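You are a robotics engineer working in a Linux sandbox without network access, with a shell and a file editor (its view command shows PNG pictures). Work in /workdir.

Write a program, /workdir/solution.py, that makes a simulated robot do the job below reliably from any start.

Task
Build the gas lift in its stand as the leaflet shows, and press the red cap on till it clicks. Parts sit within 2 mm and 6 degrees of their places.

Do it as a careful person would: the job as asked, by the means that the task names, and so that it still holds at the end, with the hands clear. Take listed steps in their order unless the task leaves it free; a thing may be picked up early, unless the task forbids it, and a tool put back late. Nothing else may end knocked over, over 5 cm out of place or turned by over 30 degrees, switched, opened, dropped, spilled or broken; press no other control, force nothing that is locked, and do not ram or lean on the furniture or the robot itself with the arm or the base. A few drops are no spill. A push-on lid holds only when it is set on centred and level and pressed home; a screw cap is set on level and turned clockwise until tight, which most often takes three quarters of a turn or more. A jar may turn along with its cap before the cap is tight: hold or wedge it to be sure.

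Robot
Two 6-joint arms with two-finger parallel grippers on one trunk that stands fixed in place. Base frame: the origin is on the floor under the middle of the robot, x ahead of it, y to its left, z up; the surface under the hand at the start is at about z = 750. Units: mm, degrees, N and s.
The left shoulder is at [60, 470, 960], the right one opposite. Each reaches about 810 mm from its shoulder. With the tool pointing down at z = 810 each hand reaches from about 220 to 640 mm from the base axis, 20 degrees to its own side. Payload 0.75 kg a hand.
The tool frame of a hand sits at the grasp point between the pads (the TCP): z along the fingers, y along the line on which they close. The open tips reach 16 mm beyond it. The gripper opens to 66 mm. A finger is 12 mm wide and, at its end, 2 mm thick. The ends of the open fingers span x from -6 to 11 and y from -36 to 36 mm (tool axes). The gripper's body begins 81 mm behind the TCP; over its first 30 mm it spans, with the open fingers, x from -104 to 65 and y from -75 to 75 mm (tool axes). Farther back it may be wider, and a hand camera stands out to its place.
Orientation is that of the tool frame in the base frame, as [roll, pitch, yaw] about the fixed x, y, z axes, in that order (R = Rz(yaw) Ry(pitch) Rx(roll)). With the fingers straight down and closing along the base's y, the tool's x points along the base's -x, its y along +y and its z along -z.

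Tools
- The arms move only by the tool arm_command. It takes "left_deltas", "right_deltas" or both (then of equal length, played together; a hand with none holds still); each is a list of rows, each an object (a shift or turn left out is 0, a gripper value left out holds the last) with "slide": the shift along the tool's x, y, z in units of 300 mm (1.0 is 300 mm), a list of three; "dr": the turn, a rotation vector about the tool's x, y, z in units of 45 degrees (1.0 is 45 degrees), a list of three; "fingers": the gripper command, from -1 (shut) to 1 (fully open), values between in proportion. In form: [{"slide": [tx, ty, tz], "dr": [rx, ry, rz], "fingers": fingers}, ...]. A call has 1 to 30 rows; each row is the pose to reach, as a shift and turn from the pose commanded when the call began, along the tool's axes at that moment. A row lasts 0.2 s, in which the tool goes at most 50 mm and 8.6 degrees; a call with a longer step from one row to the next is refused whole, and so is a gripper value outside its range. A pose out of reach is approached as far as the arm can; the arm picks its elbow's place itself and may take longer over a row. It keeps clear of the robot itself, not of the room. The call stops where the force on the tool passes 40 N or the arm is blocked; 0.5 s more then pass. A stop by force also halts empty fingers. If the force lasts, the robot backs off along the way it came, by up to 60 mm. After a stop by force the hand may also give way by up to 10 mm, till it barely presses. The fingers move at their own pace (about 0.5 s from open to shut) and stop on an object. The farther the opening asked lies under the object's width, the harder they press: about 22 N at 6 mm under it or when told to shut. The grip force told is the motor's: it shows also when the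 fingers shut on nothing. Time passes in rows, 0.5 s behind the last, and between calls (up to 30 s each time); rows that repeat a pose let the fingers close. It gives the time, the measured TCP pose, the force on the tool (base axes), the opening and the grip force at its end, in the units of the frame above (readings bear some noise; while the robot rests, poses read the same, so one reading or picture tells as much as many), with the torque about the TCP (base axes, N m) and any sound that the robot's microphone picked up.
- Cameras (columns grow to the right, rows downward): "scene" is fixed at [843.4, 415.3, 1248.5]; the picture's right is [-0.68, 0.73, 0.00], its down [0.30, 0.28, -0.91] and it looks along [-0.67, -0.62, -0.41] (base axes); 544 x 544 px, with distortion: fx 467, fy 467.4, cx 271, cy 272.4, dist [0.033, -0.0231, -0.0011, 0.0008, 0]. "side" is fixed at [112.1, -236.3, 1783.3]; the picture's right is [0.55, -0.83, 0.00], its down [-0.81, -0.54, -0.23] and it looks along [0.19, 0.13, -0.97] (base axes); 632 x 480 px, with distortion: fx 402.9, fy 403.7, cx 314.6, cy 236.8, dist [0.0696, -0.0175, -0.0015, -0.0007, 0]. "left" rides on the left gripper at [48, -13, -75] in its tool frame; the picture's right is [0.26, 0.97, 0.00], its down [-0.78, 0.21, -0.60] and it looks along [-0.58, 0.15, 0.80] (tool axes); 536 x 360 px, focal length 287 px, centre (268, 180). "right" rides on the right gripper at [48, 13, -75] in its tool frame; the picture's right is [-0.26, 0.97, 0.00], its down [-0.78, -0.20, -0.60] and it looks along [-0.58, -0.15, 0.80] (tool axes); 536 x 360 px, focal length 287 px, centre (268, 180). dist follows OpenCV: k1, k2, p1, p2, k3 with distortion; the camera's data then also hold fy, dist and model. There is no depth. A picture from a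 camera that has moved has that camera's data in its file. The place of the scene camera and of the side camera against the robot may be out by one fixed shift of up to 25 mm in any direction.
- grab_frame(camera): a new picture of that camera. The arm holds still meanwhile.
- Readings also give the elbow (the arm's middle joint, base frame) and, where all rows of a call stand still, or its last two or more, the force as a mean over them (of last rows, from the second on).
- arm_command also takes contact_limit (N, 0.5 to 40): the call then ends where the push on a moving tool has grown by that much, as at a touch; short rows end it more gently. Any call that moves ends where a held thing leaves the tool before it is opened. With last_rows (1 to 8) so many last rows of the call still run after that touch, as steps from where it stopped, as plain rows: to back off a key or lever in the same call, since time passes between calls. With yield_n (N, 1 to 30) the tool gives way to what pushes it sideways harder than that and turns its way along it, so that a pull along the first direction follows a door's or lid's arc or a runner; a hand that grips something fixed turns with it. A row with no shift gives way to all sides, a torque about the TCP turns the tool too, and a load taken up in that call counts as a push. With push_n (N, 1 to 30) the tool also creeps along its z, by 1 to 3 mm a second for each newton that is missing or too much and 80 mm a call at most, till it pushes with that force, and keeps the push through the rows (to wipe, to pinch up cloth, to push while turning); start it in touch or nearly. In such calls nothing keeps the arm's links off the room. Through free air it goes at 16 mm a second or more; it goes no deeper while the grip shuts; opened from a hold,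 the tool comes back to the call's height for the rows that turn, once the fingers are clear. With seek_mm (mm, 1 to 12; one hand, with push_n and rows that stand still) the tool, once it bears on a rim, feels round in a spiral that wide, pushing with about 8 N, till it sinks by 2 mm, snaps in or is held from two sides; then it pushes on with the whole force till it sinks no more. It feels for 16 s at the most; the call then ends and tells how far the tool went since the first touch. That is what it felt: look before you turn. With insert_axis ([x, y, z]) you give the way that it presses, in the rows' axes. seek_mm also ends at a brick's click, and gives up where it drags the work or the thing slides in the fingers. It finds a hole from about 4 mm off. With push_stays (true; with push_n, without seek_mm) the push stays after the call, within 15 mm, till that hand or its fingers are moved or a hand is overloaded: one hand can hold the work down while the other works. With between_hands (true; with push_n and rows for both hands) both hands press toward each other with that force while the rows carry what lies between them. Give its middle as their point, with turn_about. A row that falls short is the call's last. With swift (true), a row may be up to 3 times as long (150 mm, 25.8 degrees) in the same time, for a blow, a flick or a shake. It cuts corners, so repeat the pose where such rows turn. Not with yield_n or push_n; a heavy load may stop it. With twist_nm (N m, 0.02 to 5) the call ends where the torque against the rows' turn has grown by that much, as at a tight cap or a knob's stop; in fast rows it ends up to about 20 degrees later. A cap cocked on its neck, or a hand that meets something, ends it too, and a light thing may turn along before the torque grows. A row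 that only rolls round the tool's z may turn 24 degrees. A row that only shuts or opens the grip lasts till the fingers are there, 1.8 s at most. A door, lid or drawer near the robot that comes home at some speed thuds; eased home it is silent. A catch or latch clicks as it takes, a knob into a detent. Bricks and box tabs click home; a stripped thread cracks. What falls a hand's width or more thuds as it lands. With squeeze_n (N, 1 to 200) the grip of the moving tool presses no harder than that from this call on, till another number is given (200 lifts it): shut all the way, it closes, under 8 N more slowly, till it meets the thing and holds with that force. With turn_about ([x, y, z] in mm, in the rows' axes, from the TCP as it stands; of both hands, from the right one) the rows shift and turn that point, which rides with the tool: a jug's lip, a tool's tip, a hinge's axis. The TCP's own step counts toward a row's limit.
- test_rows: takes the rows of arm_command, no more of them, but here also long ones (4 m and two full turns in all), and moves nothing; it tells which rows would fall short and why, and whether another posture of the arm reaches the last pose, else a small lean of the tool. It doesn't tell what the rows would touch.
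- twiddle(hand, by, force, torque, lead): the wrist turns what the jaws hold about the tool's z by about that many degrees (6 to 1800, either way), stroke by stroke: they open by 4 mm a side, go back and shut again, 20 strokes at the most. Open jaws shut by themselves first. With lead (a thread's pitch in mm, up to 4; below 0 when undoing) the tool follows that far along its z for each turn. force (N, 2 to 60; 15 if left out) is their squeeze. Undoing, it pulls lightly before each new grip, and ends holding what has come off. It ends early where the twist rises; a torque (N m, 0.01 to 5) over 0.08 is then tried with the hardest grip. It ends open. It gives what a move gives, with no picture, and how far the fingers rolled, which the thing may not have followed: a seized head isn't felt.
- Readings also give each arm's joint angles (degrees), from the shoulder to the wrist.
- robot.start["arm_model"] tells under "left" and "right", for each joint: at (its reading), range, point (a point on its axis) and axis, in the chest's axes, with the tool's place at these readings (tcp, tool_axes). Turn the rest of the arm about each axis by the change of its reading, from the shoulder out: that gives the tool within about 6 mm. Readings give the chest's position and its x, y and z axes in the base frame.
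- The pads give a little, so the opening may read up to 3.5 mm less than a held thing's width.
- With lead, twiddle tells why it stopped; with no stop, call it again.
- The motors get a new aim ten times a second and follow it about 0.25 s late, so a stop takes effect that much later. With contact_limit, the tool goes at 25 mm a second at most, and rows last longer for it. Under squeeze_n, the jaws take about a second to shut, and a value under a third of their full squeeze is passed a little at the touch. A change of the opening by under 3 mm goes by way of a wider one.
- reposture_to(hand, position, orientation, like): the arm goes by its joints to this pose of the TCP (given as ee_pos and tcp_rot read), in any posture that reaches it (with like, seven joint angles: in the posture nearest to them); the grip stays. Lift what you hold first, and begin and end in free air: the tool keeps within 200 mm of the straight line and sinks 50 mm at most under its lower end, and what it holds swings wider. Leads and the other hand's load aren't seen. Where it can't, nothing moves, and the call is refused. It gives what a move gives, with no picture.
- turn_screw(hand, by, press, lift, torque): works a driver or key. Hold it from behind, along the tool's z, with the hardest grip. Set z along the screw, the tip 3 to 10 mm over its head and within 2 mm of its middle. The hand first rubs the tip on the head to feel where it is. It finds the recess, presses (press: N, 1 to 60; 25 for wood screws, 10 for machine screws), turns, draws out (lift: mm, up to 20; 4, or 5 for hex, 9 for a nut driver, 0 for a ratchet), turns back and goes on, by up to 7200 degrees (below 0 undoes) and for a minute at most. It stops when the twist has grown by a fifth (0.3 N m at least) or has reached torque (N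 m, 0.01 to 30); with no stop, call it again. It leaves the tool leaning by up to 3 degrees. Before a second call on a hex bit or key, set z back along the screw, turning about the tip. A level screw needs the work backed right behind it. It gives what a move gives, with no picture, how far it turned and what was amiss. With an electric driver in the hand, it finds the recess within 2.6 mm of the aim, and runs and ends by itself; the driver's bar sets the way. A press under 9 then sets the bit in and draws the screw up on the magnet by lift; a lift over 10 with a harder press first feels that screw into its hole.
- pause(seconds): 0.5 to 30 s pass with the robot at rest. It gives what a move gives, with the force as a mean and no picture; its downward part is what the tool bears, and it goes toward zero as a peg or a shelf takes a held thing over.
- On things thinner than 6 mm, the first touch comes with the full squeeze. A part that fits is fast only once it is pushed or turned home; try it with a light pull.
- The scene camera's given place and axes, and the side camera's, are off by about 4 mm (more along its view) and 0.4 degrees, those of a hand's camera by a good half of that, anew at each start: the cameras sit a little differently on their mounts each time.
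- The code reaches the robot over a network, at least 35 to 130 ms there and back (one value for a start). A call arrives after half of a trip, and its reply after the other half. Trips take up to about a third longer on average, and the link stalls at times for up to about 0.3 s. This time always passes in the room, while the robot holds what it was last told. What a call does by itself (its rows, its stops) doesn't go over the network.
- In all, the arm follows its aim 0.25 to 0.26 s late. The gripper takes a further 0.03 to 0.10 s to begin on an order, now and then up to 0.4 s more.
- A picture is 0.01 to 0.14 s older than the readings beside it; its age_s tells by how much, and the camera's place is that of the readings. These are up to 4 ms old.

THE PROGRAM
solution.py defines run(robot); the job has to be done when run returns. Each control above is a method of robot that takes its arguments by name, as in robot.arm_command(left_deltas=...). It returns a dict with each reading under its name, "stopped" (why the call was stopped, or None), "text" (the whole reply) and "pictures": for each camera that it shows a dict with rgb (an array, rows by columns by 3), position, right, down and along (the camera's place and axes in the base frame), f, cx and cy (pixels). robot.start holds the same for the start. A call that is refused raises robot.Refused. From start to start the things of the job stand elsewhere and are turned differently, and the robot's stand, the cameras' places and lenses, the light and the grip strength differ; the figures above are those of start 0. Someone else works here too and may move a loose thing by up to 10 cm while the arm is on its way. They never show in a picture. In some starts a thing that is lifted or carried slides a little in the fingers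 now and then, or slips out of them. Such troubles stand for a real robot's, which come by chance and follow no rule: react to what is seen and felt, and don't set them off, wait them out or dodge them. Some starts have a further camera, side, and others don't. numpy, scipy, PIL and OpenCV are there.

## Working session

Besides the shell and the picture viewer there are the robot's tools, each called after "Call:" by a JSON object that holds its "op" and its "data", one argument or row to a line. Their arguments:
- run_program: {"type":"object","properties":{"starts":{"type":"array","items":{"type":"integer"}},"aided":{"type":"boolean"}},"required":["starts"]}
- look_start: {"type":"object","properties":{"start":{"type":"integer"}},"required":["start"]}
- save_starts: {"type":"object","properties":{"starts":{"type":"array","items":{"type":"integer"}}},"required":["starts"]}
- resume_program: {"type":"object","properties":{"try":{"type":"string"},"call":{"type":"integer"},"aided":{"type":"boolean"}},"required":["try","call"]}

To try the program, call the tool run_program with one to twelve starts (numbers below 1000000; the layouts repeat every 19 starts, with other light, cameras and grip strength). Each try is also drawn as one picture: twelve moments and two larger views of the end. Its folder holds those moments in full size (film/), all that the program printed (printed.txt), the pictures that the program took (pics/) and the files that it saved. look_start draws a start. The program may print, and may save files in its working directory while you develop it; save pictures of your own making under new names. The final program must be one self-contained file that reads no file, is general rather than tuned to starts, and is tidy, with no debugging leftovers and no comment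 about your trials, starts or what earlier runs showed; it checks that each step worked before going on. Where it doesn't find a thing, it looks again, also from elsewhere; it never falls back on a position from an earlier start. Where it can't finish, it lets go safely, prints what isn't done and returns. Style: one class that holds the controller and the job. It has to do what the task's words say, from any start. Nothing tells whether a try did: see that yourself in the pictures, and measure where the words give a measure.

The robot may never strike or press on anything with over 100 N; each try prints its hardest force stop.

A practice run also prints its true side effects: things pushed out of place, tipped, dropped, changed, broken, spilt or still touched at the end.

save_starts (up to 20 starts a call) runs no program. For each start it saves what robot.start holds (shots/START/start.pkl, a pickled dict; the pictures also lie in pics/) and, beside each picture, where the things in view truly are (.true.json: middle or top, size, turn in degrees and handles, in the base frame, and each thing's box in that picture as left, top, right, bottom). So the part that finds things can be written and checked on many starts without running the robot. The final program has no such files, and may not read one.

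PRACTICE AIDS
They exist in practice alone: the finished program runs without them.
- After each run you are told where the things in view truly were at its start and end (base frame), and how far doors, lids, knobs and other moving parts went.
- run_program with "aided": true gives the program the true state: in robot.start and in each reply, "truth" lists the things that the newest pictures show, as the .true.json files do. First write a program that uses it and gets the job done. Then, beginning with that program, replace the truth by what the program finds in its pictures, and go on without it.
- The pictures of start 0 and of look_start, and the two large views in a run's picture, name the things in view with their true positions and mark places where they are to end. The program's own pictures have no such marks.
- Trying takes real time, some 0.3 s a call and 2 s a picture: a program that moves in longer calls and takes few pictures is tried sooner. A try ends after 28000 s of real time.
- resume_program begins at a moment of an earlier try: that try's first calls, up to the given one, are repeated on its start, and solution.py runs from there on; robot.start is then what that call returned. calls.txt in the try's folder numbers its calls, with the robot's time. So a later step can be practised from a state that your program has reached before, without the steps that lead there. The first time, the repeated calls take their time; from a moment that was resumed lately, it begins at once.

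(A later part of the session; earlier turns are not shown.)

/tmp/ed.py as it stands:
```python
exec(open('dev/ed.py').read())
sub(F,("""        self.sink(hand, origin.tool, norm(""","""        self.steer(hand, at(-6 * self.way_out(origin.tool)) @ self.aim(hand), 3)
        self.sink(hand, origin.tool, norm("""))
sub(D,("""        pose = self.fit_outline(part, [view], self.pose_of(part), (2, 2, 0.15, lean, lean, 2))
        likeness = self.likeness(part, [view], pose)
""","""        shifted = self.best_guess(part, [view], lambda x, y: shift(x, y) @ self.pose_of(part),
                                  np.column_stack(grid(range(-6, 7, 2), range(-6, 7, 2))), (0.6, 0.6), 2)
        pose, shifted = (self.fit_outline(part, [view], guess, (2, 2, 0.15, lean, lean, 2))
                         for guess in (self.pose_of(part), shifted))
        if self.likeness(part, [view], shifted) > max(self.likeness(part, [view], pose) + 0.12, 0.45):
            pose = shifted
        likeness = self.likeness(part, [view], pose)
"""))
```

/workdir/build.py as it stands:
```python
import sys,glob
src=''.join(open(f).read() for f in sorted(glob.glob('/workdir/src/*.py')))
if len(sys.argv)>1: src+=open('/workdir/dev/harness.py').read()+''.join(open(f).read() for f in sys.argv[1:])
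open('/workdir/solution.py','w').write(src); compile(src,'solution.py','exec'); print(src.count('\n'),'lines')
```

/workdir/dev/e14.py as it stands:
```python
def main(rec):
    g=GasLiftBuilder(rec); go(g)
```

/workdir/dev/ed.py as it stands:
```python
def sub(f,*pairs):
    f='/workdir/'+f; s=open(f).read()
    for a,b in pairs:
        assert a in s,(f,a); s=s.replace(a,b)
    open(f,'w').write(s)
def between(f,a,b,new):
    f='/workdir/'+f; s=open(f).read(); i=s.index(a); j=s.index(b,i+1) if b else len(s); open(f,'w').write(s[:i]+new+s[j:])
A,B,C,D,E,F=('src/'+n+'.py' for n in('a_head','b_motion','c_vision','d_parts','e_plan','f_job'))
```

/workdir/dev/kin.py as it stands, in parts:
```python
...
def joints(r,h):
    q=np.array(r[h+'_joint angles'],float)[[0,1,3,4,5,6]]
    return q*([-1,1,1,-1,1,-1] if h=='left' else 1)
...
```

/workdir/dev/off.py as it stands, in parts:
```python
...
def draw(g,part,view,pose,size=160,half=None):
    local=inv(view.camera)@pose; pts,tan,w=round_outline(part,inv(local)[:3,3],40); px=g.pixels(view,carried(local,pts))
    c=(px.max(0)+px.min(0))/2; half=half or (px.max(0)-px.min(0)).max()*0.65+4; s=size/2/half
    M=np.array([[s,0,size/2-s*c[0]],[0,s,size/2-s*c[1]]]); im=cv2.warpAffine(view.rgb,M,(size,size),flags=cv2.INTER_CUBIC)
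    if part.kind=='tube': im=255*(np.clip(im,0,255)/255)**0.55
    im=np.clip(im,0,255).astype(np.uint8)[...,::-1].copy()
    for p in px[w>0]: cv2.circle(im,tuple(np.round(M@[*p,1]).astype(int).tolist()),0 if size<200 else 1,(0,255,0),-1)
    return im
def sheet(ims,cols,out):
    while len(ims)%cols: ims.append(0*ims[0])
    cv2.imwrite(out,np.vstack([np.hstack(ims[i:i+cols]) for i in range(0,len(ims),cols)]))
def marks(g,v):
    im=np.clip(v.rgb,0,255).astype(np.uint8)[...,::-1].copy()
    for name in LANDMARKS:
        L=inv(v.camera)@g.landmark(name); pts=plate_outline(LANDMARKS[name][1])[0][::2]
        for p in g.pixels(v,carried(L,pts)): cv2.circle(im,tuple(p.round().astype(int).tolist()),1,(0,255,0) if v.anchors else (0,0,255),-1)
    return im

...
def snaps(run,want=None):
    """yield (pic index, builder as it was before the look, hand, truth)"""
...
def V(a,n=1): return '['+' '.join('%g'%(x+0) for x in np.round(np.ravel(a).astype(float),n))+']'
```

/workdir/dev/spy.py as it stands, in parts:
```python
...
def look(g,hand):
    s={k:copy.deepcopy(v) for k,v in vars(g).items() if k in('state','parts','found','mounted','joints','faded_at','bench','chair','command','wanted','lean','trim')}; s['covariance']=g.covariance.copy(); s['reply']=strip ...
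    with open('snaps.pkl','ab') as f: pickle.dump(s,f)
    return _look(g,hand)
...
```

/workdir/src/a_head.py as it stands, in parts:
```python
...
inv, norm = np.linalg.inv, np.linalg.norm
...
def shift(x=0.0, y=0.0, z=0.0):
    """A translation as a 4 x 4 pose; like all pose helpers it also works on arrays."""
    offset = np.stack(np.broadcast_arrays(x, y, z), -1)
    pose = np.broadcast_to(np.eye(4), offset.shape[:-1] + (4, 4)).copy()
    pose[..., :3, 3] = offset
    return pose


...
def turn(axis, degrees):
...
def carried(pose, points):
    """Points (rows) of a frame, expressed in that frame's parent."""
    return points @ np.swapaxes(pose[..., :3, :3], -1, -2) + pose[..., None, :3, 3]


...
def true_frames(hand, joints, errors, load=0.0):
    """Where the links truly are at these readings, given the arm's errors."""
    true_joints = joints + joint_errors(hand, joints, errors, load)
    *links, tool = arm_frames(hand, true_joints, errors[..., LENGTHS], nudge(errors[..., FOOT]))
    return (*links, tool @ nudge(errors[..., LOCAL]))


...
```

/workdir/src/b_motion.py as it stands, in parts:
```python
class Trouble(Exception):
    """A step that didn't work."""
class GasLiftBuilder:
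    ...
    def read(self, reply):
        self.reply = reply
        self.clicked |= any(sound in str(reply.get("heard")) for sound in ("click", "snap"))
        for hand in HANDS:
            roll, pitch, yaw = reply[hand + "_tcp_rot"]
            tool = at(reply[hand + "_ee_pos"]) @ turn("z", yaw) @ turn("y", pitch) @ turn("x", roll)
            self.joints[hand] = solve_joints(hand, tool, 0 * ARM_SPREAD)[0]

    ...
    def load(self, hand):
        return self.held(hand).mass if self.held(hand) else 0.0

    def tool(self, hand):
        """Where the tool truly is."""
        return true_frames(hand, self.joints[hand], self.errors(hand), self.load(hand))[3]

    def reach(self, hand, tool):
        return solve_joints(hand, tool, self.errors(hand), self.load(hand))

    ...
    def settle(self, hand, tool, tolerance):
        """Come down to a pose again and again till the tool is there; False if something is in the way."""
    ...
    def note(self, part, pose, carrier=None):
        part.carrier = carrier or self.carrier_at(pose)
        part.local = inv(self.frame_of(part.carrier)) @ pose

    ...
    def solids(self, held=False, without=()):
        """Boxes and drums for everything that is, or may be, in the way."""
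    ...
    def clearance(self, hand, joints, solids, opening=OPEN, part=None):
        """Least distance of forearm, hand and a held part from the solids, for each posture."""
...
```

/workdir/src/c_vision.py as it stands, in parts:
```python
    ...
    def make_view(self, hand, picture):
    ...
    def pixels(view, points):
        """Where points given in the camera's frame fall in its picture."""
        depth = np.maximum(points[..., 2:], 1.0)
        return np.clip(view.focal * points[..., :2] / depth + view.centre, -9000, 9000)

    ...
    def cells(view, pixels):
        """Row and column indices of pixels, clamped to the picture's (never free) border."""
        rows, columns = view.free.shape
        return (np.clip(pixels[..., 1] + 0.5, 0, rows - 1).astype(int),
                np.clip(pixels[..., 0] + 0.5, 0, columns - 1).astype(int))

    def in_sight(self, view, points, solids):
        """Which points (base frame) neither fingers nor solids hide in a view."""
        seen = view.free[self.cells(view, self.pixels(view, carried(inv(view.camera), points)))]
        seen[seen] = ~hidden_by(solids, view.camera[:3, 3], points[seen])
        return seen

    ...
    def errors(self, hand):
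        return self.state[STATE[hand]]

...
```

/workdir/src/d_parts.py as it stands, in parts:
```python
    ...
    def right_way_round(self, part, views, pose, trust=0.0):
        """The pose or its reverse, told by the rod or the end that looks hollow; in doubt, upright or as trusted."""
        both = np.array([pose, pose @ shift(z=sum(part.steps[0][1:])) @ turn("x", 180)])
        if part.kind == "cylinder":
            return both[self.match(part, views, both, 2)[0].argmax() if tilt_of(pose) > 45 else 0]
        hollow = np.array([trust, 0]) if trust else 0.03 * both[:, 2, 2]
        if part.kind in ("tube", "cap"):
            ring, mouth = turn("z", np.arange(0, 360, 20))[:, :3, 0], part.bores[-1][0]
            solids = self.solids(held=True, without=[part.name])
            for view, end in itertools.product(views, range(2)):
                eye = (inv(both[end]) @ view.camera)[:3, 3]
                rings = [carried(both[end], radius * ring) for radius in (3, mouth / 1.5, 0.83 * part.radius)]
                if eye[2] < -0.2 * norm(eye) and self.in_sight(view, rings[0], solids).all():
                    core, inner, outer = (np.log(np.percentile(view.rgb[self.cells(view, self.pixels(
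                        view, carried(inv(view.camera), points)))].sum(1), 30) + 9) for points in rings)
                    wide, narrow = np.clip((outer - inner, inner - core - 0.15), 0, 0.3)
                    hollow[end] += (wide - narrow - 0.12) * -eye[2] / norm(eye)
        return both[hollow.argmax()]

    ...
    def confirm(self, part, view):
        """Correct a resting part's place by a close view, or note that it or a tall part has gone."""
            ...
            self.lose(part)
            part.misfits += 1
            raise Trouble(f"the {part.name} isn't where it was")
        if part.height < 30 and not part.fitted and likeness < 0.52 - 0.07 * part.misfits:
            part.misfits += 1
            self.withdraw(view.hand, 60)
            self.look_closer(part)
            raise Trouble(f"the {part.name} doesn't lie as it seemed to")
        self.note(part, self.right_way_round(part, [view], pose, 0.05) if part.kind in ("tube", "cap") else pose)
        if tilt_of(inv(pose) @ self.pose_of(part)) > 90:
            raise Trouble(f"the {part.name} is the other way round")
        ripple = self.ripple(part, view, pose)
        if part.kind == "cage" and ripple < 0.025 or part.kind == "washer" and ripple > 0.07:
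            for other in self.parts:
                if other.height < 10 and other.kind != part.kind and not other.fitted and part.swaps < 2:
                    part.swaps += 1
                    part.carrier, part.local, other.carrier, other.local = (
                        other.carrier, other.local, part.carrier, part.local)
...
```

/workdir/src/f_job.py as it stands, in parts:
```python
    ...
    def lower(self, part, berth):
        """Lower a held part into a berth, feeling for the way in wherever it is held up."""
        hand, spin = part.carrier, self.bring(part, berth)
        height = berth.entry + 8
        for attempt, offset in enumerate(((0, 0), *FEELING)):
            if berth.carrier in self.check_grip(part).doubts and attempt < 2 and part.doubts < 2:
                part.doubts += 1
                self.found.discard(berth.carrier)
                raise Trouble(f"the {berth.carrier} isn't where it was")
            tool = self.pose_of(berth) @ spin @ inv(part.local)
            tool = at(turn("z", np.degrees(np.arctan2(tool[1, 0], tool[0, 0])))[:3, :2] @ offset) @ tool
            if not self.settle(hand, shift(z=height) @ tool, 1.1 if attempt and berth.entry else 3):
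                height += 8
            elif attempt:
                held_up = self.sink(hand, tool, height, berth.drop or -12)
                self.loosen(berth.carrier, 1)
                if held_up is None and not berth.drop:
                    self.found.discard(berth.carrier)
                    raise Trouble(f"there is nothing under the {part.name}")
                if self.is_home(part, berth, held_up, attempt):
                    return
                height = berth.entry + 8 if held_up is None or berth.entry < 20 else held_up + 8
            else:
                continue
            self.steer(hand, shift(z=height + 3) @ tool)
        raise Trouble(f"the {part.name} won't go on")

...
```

View /workdir/runs/036_start264/film.png

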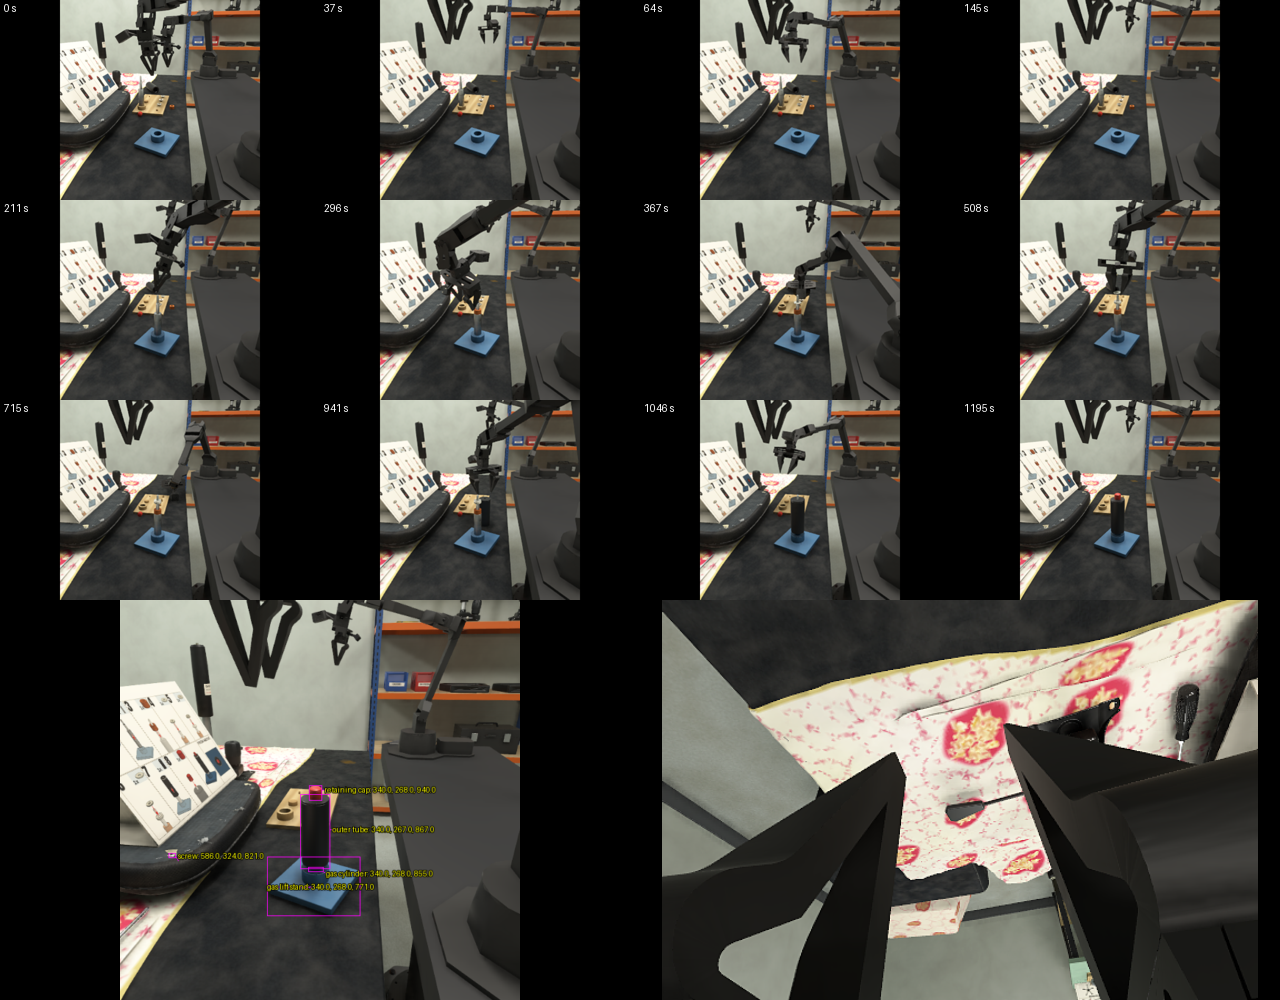

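```bash
cd /workdir; cat dev/calls.py; python dev/calls.py runs/036_start264 326 332 | cut -c1-260; cat > dev/t19.py <<'E'
exec(open('/workdir/dev/off.py').read())
for k,g,h,t in snaps('runs/036_start264',[80,81,82,85]):
    p=g.parts[5]; T=g.tool(h); print(k,V(T[:3,3]),'z',V(T[:3,2],2),'x',V(T[:3,0],2),'q',V(g.joints[h],0))
    for s in g.solids():
        c=g.clearance(h,g.joints[h],[s],50)
        if c<40: print('   ',s.name,round(c,1))
    _,e,w,_=true_frames(h,g.joints[h],g.errors(h)); print('   elbow',V(e[:3,3]),'wrist',V(w[:3,3]))
E
python dev/t19.py; grep -n "def hand_balls" -A22 src/a_head.py; cat src/e_plan.py
```

```text
import pickle,sys,numpy as np
L=pickle.load(open(sys.argv[1]+'/log.pkl','rb'))
for i in range(int(sys.argv[2]),min(int(sys.argv[3])+1,len(L))):
    n,kw,r=L[i]
    if n=='arm_command' and not isinstance(r,str):
        h='left' if 'left_deltas' in kw else 'right'; rows=kw[h+'_deltas']
        print(i,h[0],len(rows),round(rows[0].get('fingers',9),2),r['time_s'],r[h+'_ee_pos'],r[h+'_force'],'w',r[h+'_gripper_width'],r[h+'_grasp_force'],[l[:90] for l in r['text'].split('\n') if not l.startswith(('left_','right_','chest','time_s')) and 'joints allow' not in l] or '')
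    else: print(i,n)
326 r 19 9 647.9 [318.9, -308.5, 809.3] [-3.6, -2.8, 4.5] w 48.2 29.7 
327 grab_frame
328 r 11 9 650.5 [320.2, -300.8, 815.5] [1.0, 1.6, 0.6] w 48.0 29.1 ['stops so far: 1, the hardest at 45 N', 'stopped in row 6 (right hand): the force on the tool passed its limit at 45 N (the reading']
329 r 3 9 651.9 [321.0, -299.8, 817.7] [-0.2, -1.2, 0.6] w 48.0 29.1 ['stops so far: 2, the hardest at 45 N', 'stopped in row 3 (right hand): the force on the tool passed its limit at 40 N (the reading']
330 grab_frame
331 r 7 9 654.9 [320.8, -300.1, 816.7] [-0.7, -1.2, 1.4] w 48.0 29.3 ['stops so far: 3, the hardest at 45 N', 'stopped in row 7 (right hand): the force on the tool passed its limit at 40 N (the reading']
332 r 3 9 656.1 [321.8, -299.9, 816.2] [-2.4, 1.4, 13.9] w 48.0 28.8 ['stops so far: 3, the hardest at 45 N']
80 [354 145.1 1028.5] z [0.18 0.6 -0.78] x [-0.22 -0.75 -0.63] q [62 51 23 8 70 -13]
   elbow [184 -231.5 1102] wrist [317.9 24.6 1183.5]
81 [319.4 -300.7 803.3] z [0.13 -0.76 -0.63] x [0.16 -0.61 0.77] q [53 35 109 -34 82 -30]
    table 32.8
    board 38.9
   elbow [188.3 -292.1 1171.4] wrist [293 -148.2 929.6]
82 [321.2 -293.7 810.2] z [0.17 -0.9 -0.39] x [0.12 -0.38 0.92] q [57 44 101 -39 96 -27]
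    table -2.9
    board 18.4
    post 39.1
    post 34.8
   elbow [193.7 -259 1133.7] wrist [286.9 -113.3 888.3]
85 [319.4 -299.5 814.3] z [0.16 -0.91 -0.38] x [0.11 -0.37 0.92] q [56 43 102 -39 97 -27]
    table -0.4
    board 19.4
    post 39.5
   elbow [193.7 -261.7 1136.9] wrist [286.9 -117.9 890.4]
261:def hand_balls(hand, opening):
262-    """Balls (x, y, z, radius) that fill out the fingers, the gripper, its camera and the wrist."""
263-    balls = [(x, y, -96, 21) for x in (-12, 12) for y in (-58, -29, 0, 29, 58)]
264-    balls += [(55, -13 * SIDE[hand], -84, 16), (-60, 0, -135, 28), (-90, 0, -122, 28),
265-              (0, 0, -135, 40), (0, 0, -170, 40)]
266-    for z in (15, 8, 0, -10, -22, -36, -52, -68):
267-        back, front, inner, outer = (np.interp(-z, -FINGER[:, 0], row) for row in FINGER.T[1:])
268-        radius = (outer - inner) / 2
269-        balls += [(x, side * (opening / 2 + inner + radius), z, radius) for side in (-1, 1)
270-                  for x in np.linspace(back + 0.7 * radius, front - 0.7 * radius, 3)]
271-    return np.array(balls)
272-
273-
274-def part_balls(part):
275-    """Balls that fill out a part: along its axis where it is long, round its ends elsewhere."""
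276-    balls = []
277-    for radius, bottom, top in part.steps:
278-        balls += [(0, 0, z, radius) for z in np.arange(bottom + radius, top - radius, 12)]
279-        balls += [((radius - 1) * np.cos(angle), (radius - 1) * np.sin(angle), z, 1)
280-                  for angle in np.arange(8) * np.pi / 4 for z in {bottom + 1, top - 1}]
281-    return np.array(balls)
282-
283-
    # ---------------------------------------------------------------- choosing hand and grasp

    @staticmethod
    def seat_of(part):
        """A part's berth on the stand; entry is how far above it the part first meets boss or rod."""
        top = BOSS_HEIGHT if part.kind == "cylinder" else ROD_TIP
        return SimpleNamespace(carrier="stand", local=shift(z=part.seat), entry=top - part.seat,
                               drop=part.drop, final=True)

    @staticmethod
    def headroom(part):
        """How far the fingers rise from their hold on a part to be clear of it."""
        height, depth = part.hold
        return max(part.height - height + depth + 25, 50)

    @staticmethod
    def lies_flat(part):
        """Whether a thin part lies right on the table or a plate, with no room for the tips below it."""
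        return (part.height < 10 and part.carrier not in HANDS
                and part.local[2, 3] < (TABLE if part.carrier == "table" else 0) + 3)

    @staticmethod
    def way_out(tools):
        """The steepest direction in which open fingers can leave what is between them."""
        closing = tools[..., :3, 1]
        way = (0, 0, 1) - closing[..., 2:] * closing
        return way / np.maximum(norm(way, axis=-1, keepdims=True), 0.1)

    def awkwardness(self, hand, part, tools, rise, opening=None):
        """A cost for each pose of the tool at a part and up to rise above it; inf if it can't be."""
        lifts = np.array([0, 0.3, 1])[:, None, None] * rise * self.way_out(tools)
        joints, valid = self.reach(hand, at(lifts) @ tools)
        held = part.carrier in HANDS  # the grasp is given by now, so more has to be put up with
        usable = np.flatnonzero(valid.all(0) & (tools[:, 2, 2] < 0.1 * held - 0.48) & (np.abs(tools[:, 2, 1]) < 0.65))
        joints, opening = joints[:, usable], opening or part.opening
        floor = ["table", "post", "stub", *LANDMARKS]
        below = self.clearance(hand, joints[0], [s for s in self.solids() if s.name in floor], opening)
        around = self.clearance(hand, joints, self.solids(without=[part.name, *floor]), opening).min(0)
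        strain = np.maximum(COMFORT - np.minimum(joints - JOINT_MIN, JOINT_MAX - joints), 0) / COMFORT
        cost = (2 * (strain ** 2).sum(-1).max(0) + 3 * np.maximum(1 - around / 25, 0) ** 2
                + (np.abs(joints[0, :, 5]) / 300) ** 2 + 4 * tools[usable, 2, 1] ** 2
                + ((180 - tilt_of(tools[usable])) / 40) ** 2)
        costs = np.full(len(tools), np.inf)
        costs[usable] = np.where((below > 1 - 5 * held) & (around > 2.5), cost + np.maximum(1 - below, 0), np.inf)
        return costs

    def rest_places(self, part, tilt):
        """Berths in which a part can be set down at that tilt: free pegs, and clear, level spots."""
        disc = part.height < 10
        pegs = [SimpleNamespace(carrier="board", local=pose, entry=8, drop=0, final=False)
                for pose in self.holders(part) if disc and not tilt]
        others = self.solids(without=[part.name, "table", "board"])
        size, nearest = part.radius + 10 * bool(disc or tilt), self.bench[0, 3] - TABLE_EDGE
        farthest, span = min(self.chair[0, 3], 520), 450 if tilt else 250
        x, y, heading = np.random.default_rng(0).uniform((nearest, -span, 0), (farthest, span, 360), (3000, 3)).T
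        axis = np.linspace(-0.5, 0.5, 5)[:, None] * (part.height * bool(tilt), 0, 0)
        spots = carried(shift(x, y, PLATE + 3) @ turn("z", heading), axis)
        beyond = (np.abs(carried(inv(self.landmark("board")), spots)[..., :2]) - LANDMARKS["board"][1]).max(2)
        level = np.maximum(beyond.min(1), -beyond.max(1)) > size + 5
        clear = np.minimum(distance_to(others, spots) - 8, spots[..., 0] - nearest).min(1) > size
        good = np.flatnonzero(level & clear)[:80 if tilt else 40]
        return pegs + [SimpleNamespace(carrier="table", local=pose, entry=0, drop=4 * disc, final=False)
                       for pose in self.resting(part, x[good], y[good], heading[good], tilt)]

    def plan(self, part, to_seat=True):
        """The best hand and grasp for a part, and its next berth: its seat, or a rest on the way."""
        pitches, spins = np.arange(-150, 151, 10), turn("z", np.arange(0, 360, 7.5))
        height, depth = (part.height / 2,) * 2 if self.lies_flat(part) else part.hold
        height = np.interp(np.abs(pitches), (50, 80, 100, 130), (height, *[part.height / 2] * 2, part.height - height))
        grasps = spins @ (shift(z=height) @ turn("y", 180 + pitches) @ at((0, 0, depth) - FINGERTIP))[:, None]

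        def costs_at(pose, rise, every):
            tools = pose @ grasps[:, ::every].reshape(-1, 4, 4)
            return np.reshape([self.awkwardness(hand, part, tools, rise) for hand in HANDS], (2, len(pitches), -1))

        if part.carrier in HANDS:
            held = np.abs(pitches - np.degrees(np.arctan2(part.local[0, 2], -part.local[2, 2]))).argmin()
            grasps[held] = spins @ inv(part.local)
            here = np.full((2, len(pitches), 1), np.inf)
            here[HANDS.index(part.carrier), held] = 0
        else:
            here = costs_at(shift(z=2.3 * self.lies_flat(part)) @ self.pose_of(part), self.headroom(part), 1)
        berth = self.seat_of(part)
        rise = max(berth.entry + 25 - berth.drop, self.headroom(part) - 15)
        stand = costs_at(shift(z=berth.drop) @ self.pose_of(berth), rise, 2).min(2)
        least, ideal, most = part.pitch
        stand += np.where((pitches < least) | (pitches > most), np.inf, ((pitches - ideal) / 22) ** 2)
        best = here + np.where(to_seat, stand[..., None], np.inf)
        anyhow = np.where(np.abs(pitches) <= 40, 0, np.inf)
        neighbours = [solid for solid in self.solids(without=[part.name])
                      if any(solid.name == other.name for other in self.parts)]
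        for tilt, extra, onward in ((0, 4, stand), (45 if part.height < 10 else 90, 20, anyhow)):
            for rest in self.rest_places(part, tilt):
                if best.min() < extra + rest.drop + 1:
                    break
                there = costs_at(shift(z=rest.drop) @ self.pose_of(rest), self.headroom(part), 3).min(2)
                again = there + np.where((np.abs(pitches) > 5) & (rest.drop > 0), np.inf, 0)
                gap = distance_to(neighbours, self.pose_of(rest)[:3, 3]) - part.radius
                crowding = max(part.height / 2 - gap, 0) / 6
                cost = there + min((again + onward).min(), 20) + extra + rest.drop + crowding
                if (here + cost[..., None]).min() < best.min():
                    best, berth = here + cost[..., None], rest
                if rest.entry:  # a peg is also a way on from the table
                    onward = np.minimum(onward, cost)
        if np.isinf(best.min()):
            raise Trouble(f"neither hand can deal with the {part.name}")
        hand, *grasp = np.unravel_index(best.argmin(), best.shape)
        return HANDS[hand], grasps[tuple(grasp)], berth
```

```bash
cd /workdir; cat > dev/t20.py <<'E'
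import sys
sys.argv.append('                    hollow[end] += (wide=>                    print(end,V([core,inner,outer,wide,narrow,-eye[2]/norm(eye)],2)); self.rr=rings; hollow[end] += (wide')
exec(open('/workdir/dev/off.py').read())
for k,g,h,t in snaps('runs/036_start260',[78]):
    p=g.parts[6]; v=g.look(h)
    try: g.confirm(p,v)
    except Trouble as e: print(e)
    im=cv2.resize(np.clip(v.rgb,0,255).astype('u1')[:120,240:380,::-1],None,fx=6,fy=6,interpolation=cv2.INTER_CUBIC)
    for r in g.rr:
        for q in g.pixels(v,carried(inv(v.camera),r)): cv2.circle(im,tuple(((q-(240,0))*6+3).round().astype(int).tolist()),1,(0,255,0),-1)
    cv2.imwrite('my/a.png',im)
E
python dev/t20.py; grep -n '"cap": ' -A3 src/a_head.py; grep -n '"tube": ' -A3 src/a_head.py
```

```text
1 [5.15 5.15 5.33 0.19 0 0.84]
the red cap is the other way round
73:    "cap": dict(colour="red", mass=0, hold=(11, 6), pitch=(-30, 0, 30), drop=5, bevel=0,
74-                squeeze=16, steps=[(11, 0, 17)], bores=[(4.5, 0, -1)]),
75-}
76-ROD_TIP, BALLS, BALL_CIRCLE = 183.0, 8, 9.3
71:    "tube": dict(colour="dark", mass=0.2, hold=(96, 10), pitch=(-30, -5, 20), drop=0, bevel=0.3,
72-                 squeeze=200, steps=[(25, 0, 126)], bores=[(4.8, 126, 1), (18, 0, -1)]),
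73-    "cap": dict(colour="red", mass=0, hold=(11, 6), pitch=(-30, 0, 30), drop=5, bevel=0,
74-                squeeze=16, steps=[(11, 0, 17)], bores=[(4.5, 0, -1)]),
```

View /workdir/my/a.png

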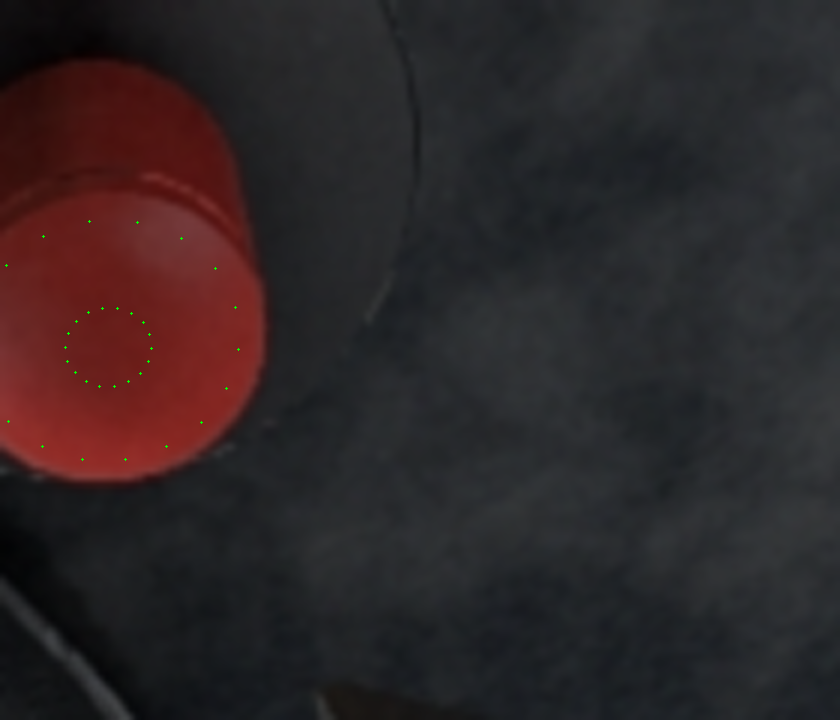

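```bash
cd /workdir; cat > dev/t21.py <<'E'
import sys
exec(open('/workdir/dev/off.py').read())
rows=[]
def ev(g,part,view,pose):
    both = np.array([pose, pose @ shift(z=17) @ turn("x", 180)]); ring=turn("z", np.arange(0, 360, 20))[:, :3, 0]
    solids = g.solids(held=True, without=[part.name])
    for end in range(2):
        eye = (inv(both[end]) @ view.camera)[:3, 3]
        rings = [carried(both[end], r * ring) for r in (3,6.3,7.1,9.1)]
        if eye[2] < -0.2 * norm(eye) and g.in_sight(view, rings[0], solids).all():
            s=[np.log(np.percentile(view.rgb[g.cells(view, g.pixels(view, carried(inv(view.camera), p)))].sum(1), 30) + 9) for p in rings]
            return [s[1]-s[0],s[2]-s[0],s[3]-s[0],-eye[2]/norm(eye),end],draw(g,part,view,pose,70)
for run in sys.argv[1:]:
    if not os.path.exists(run+'/marks.pkl'): continue
    M={k:(tag,kind,L) for k,tag,kind,L in pickle.load(open(run+'/marks.pkl','rb')) if tag in 'c' and kind=='cap'}
    if not M: continue
    for k,g,h,t in snaps(run,list(M)):
        tag,kind,L=M[k]; p=g.parts[6]; v=g.make_view(h,g.robot.grab_frame(h)['pictures'][h]); pose=v.camera@L
        r=ev(g,p,v,pose)
        if r: rows.append((r[0],r[1],run[5:],k))
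pickle.dump(rows,open('my/capends.pkl','wb'))
rows.sort(key=lambda r:-r[0][2]); print(len(rows))
for r in rows[:32]: print(V(r[0],2),r[2],r[3])
sheet([r[1] for r in rows[:32]],16,'my/a.png')
E
time python dev/t21.py runs/02[5-9]* runs/03*
```

```text
345
[2.06 2.06 2.06 0.57 0] 035_start228 116
[1.98 1.97 1.97 0.48 0] 035_start228 117
[1.65 1.64 1.64 0.85 1] 034_start3101 167
[1.66 1.66 1.63 0.86 1] 034_start3101 97
[1.65 1.64 1.62 0.86 1] 034_start3101 132
[1.64 1.63 1.62 0.86 1] 034_start3101 202
[1.61 1.61 1.6 0.86 1] 034_start3101 237
[1.57 1.57 1.57 0.89 1] 034_start3101 131
[1.57 1.58 1.56 0.89 1] 034_start3101 166
[1.55 1.53 1.52 0.92 1] 034_start3101 236
[1.52 1.52 1.51 0.89 1] 034_start3101 201
[1.42 1.42 1.4 0.9 1] 034_start3101 96
[0.72 0.71 0.69 0.44 0] 032_start213 93
[0.44 0.44 0.45 0.5 0] 032_start213 94
[0.56 0.46 0.38 0.67 0] 026_start137 80
[0.39 0.41 0.38 0.53 0] 035_start232 94
[0.45 0.33 0.31 0.7 0] 026_start137 81
[0.2 0.17 0.16 0.43 0] 035_start232 93
[0.06 0.1 0.15 0.26 1] 028_start175 87
[0.03 0.04 0.12 0.24 1] 028_start175 86
[0.05 0.04 0.12 0.23 1] 026_start137 86
[0.05 0.07 0.1 0.67 1] 030_start199 122
[-0.01 0.02 0.09 0.8 1] 025_start108 91
[0.05 0.07 0.08 0.86 1] 025_start108 90
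[0.03 0.06 0.07 0.2 1] 026_start137 85
[0.08 0.08 0.07 0.92 1] 031_start206 101
[0.05 0.06 0.06 0.96 1] 032_start215 76
[0.05 0.07 0.05 0.93 1] 027_start157 168
[0.03 0.06 0.04 0.85 1] 030_start203 80
[-0.03 -0.02 0.04 0.67 1] 025_start103 84
[0.01 0.03 0.04 0.84 1] 033_start218 87
[0.06 0.08 0.03 0.93 1] 027_start154 184
real	0m29.264s
user	0m19.924s
sys	0m1.467s
```

View /workdir/my/a.png

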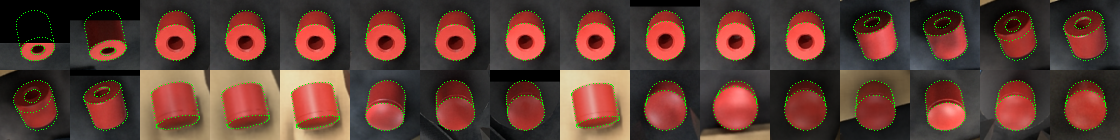

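```bash
cd /workdir; cat > /tmp/e.py <<'E'
exec(open('dev/ed.py').read())
sub(D,("(3, mouth / 1.5, 0.83 * part.radius)","(3, mouth / 1.5, 1.05 * mouth + 1.7)"),
 ('''        self.note(part, self.right_way_round(part, [view], pose, 0.05) if part.kind in ("tube", "cap") else pose)
''','''        may_flip = part.kind in ("tube", "cap") and not part.fitted
        self.note(part, self.right_way_round(part, [view], pose, 0.05) if may_flip else pose)
'''))
sub(F,('''            if not self.settle(hand, shift(z=height) @ tool, 1.1''','''            lowest = self.reach(hand, shift(z=berth.drop + 3) @ tool)[0]
            if self.clearance(hand, lowest, self.solids(), part.opening) < -6:
                raise Trouble(f"the {part.name} has swung in the fingers")
            if not self.settle(hand, shift(z=height) @ tool, 1.1'''))
E
python /tmp/e.py; python dev/t20.py; python dev/t17.py runs/03[0-6]* 2>&1 | cut -c1-420
```

```text
('c', 'cap', 0, False) 126 zero 0 median 0.11 [] [-0.17, -0.16, -0.16, -0.15]
('c', 'cap', 0, True) 80 zero 0 median 0.1 [] []
('c', 'cap', 1, False) 23 zero 16 median 0.0 [] [0.0]
('c', 'cap', 2, False) 2 zero 0 median 0.1 [] []
('c', 'tube', 0, False) 146 zero 0 median 0.33 [] [0.21]
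('c', 'tube', 1, False) 62 zero 62 median 0.0 [] []
('c', 'tube', 2, False) 12 zero 0 median 0.05 [(-0.05, '036_start258', 78), (-0.02, '036_start252', 84), (-0.02, '036_start258', 77), (-0.02, '036_start264', 78)] []
('g', 'cap', 0, False) 371 zero 6 median 0.06 [(-0.04, '035_start228', 113), (-0.04, '035_start228', 114), (-0.03, '030_start204', 160)] [-0.14, -0.14, -0.13, -0.13]
('g', 'cap', 1, False) 15 zero 5 median 0.1 [(-0.04, '035_start228', 112)] [0.0]
('g', 'cap', 2, False) 1 zero 1 median 0.0 [] []
('g', 'tube', 0, False) 246 zero 27 median 0.23 [(-0.16, '036_start258', 74), (-0.16, '036_start258', 75), (-0.05, '036_start252', 79), (-0.05, '036_start252', 81), (-0.03, '036_start252', 80)] [0.0]
('g', 'tube', 1, False) 55 zero 22 median 0.07 [(-0.13, '036_start258', 73), (-0.04, '035_start233', 78), (-0.04, '035_start233', 79)] []
('g', 'tube', 2, False) 4 zero 4 median 0.0 [] []
tube 31 [(0.11, '030_start205', 145), (0.15, '030_start205', 22), (0.16, '030_start205', 128), (0.16, '035_start228', 22), (0.23, '034_start3108', 22), (0.26, '030_start201', 105), (0.26, '033_start220', 22)] [0.27, 0.27, 0.28, 0.3, 0.3, 0.32]
cap 12 [(0.0, '034_start3101', 22), (0.05, '035_start232', 22), (0.06, '032_start213', 22), (0.07, '031_start207', 25), (0.07, '035_start245', 25), (0.08, '036_start264', 25), (0.09, '035_start228', 25)] [0.1, 0.19]Traceback (most recent call last):
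  File "/workdir/dev/t20.py", line 9, in <module>
    for r in g.rr:
             ^^^^
AttributeError: 'GasLiftBuilder' object has no attribute 'rr'
```

```bash
cd /workdir; python build.py dev/spy.py dev/e14.py; awk 'length>120' src/*.py; cat dev/sum.sh
```

```text
1773 lines
for r in "$@"; do echo "## $r"; grep -hE "${G:-TROUBLE|MOVED|HEARD|STOP|^END|Error|False}" $r/out.txt | cut -c1-${W:-130} | head -${H:-25}; done
```

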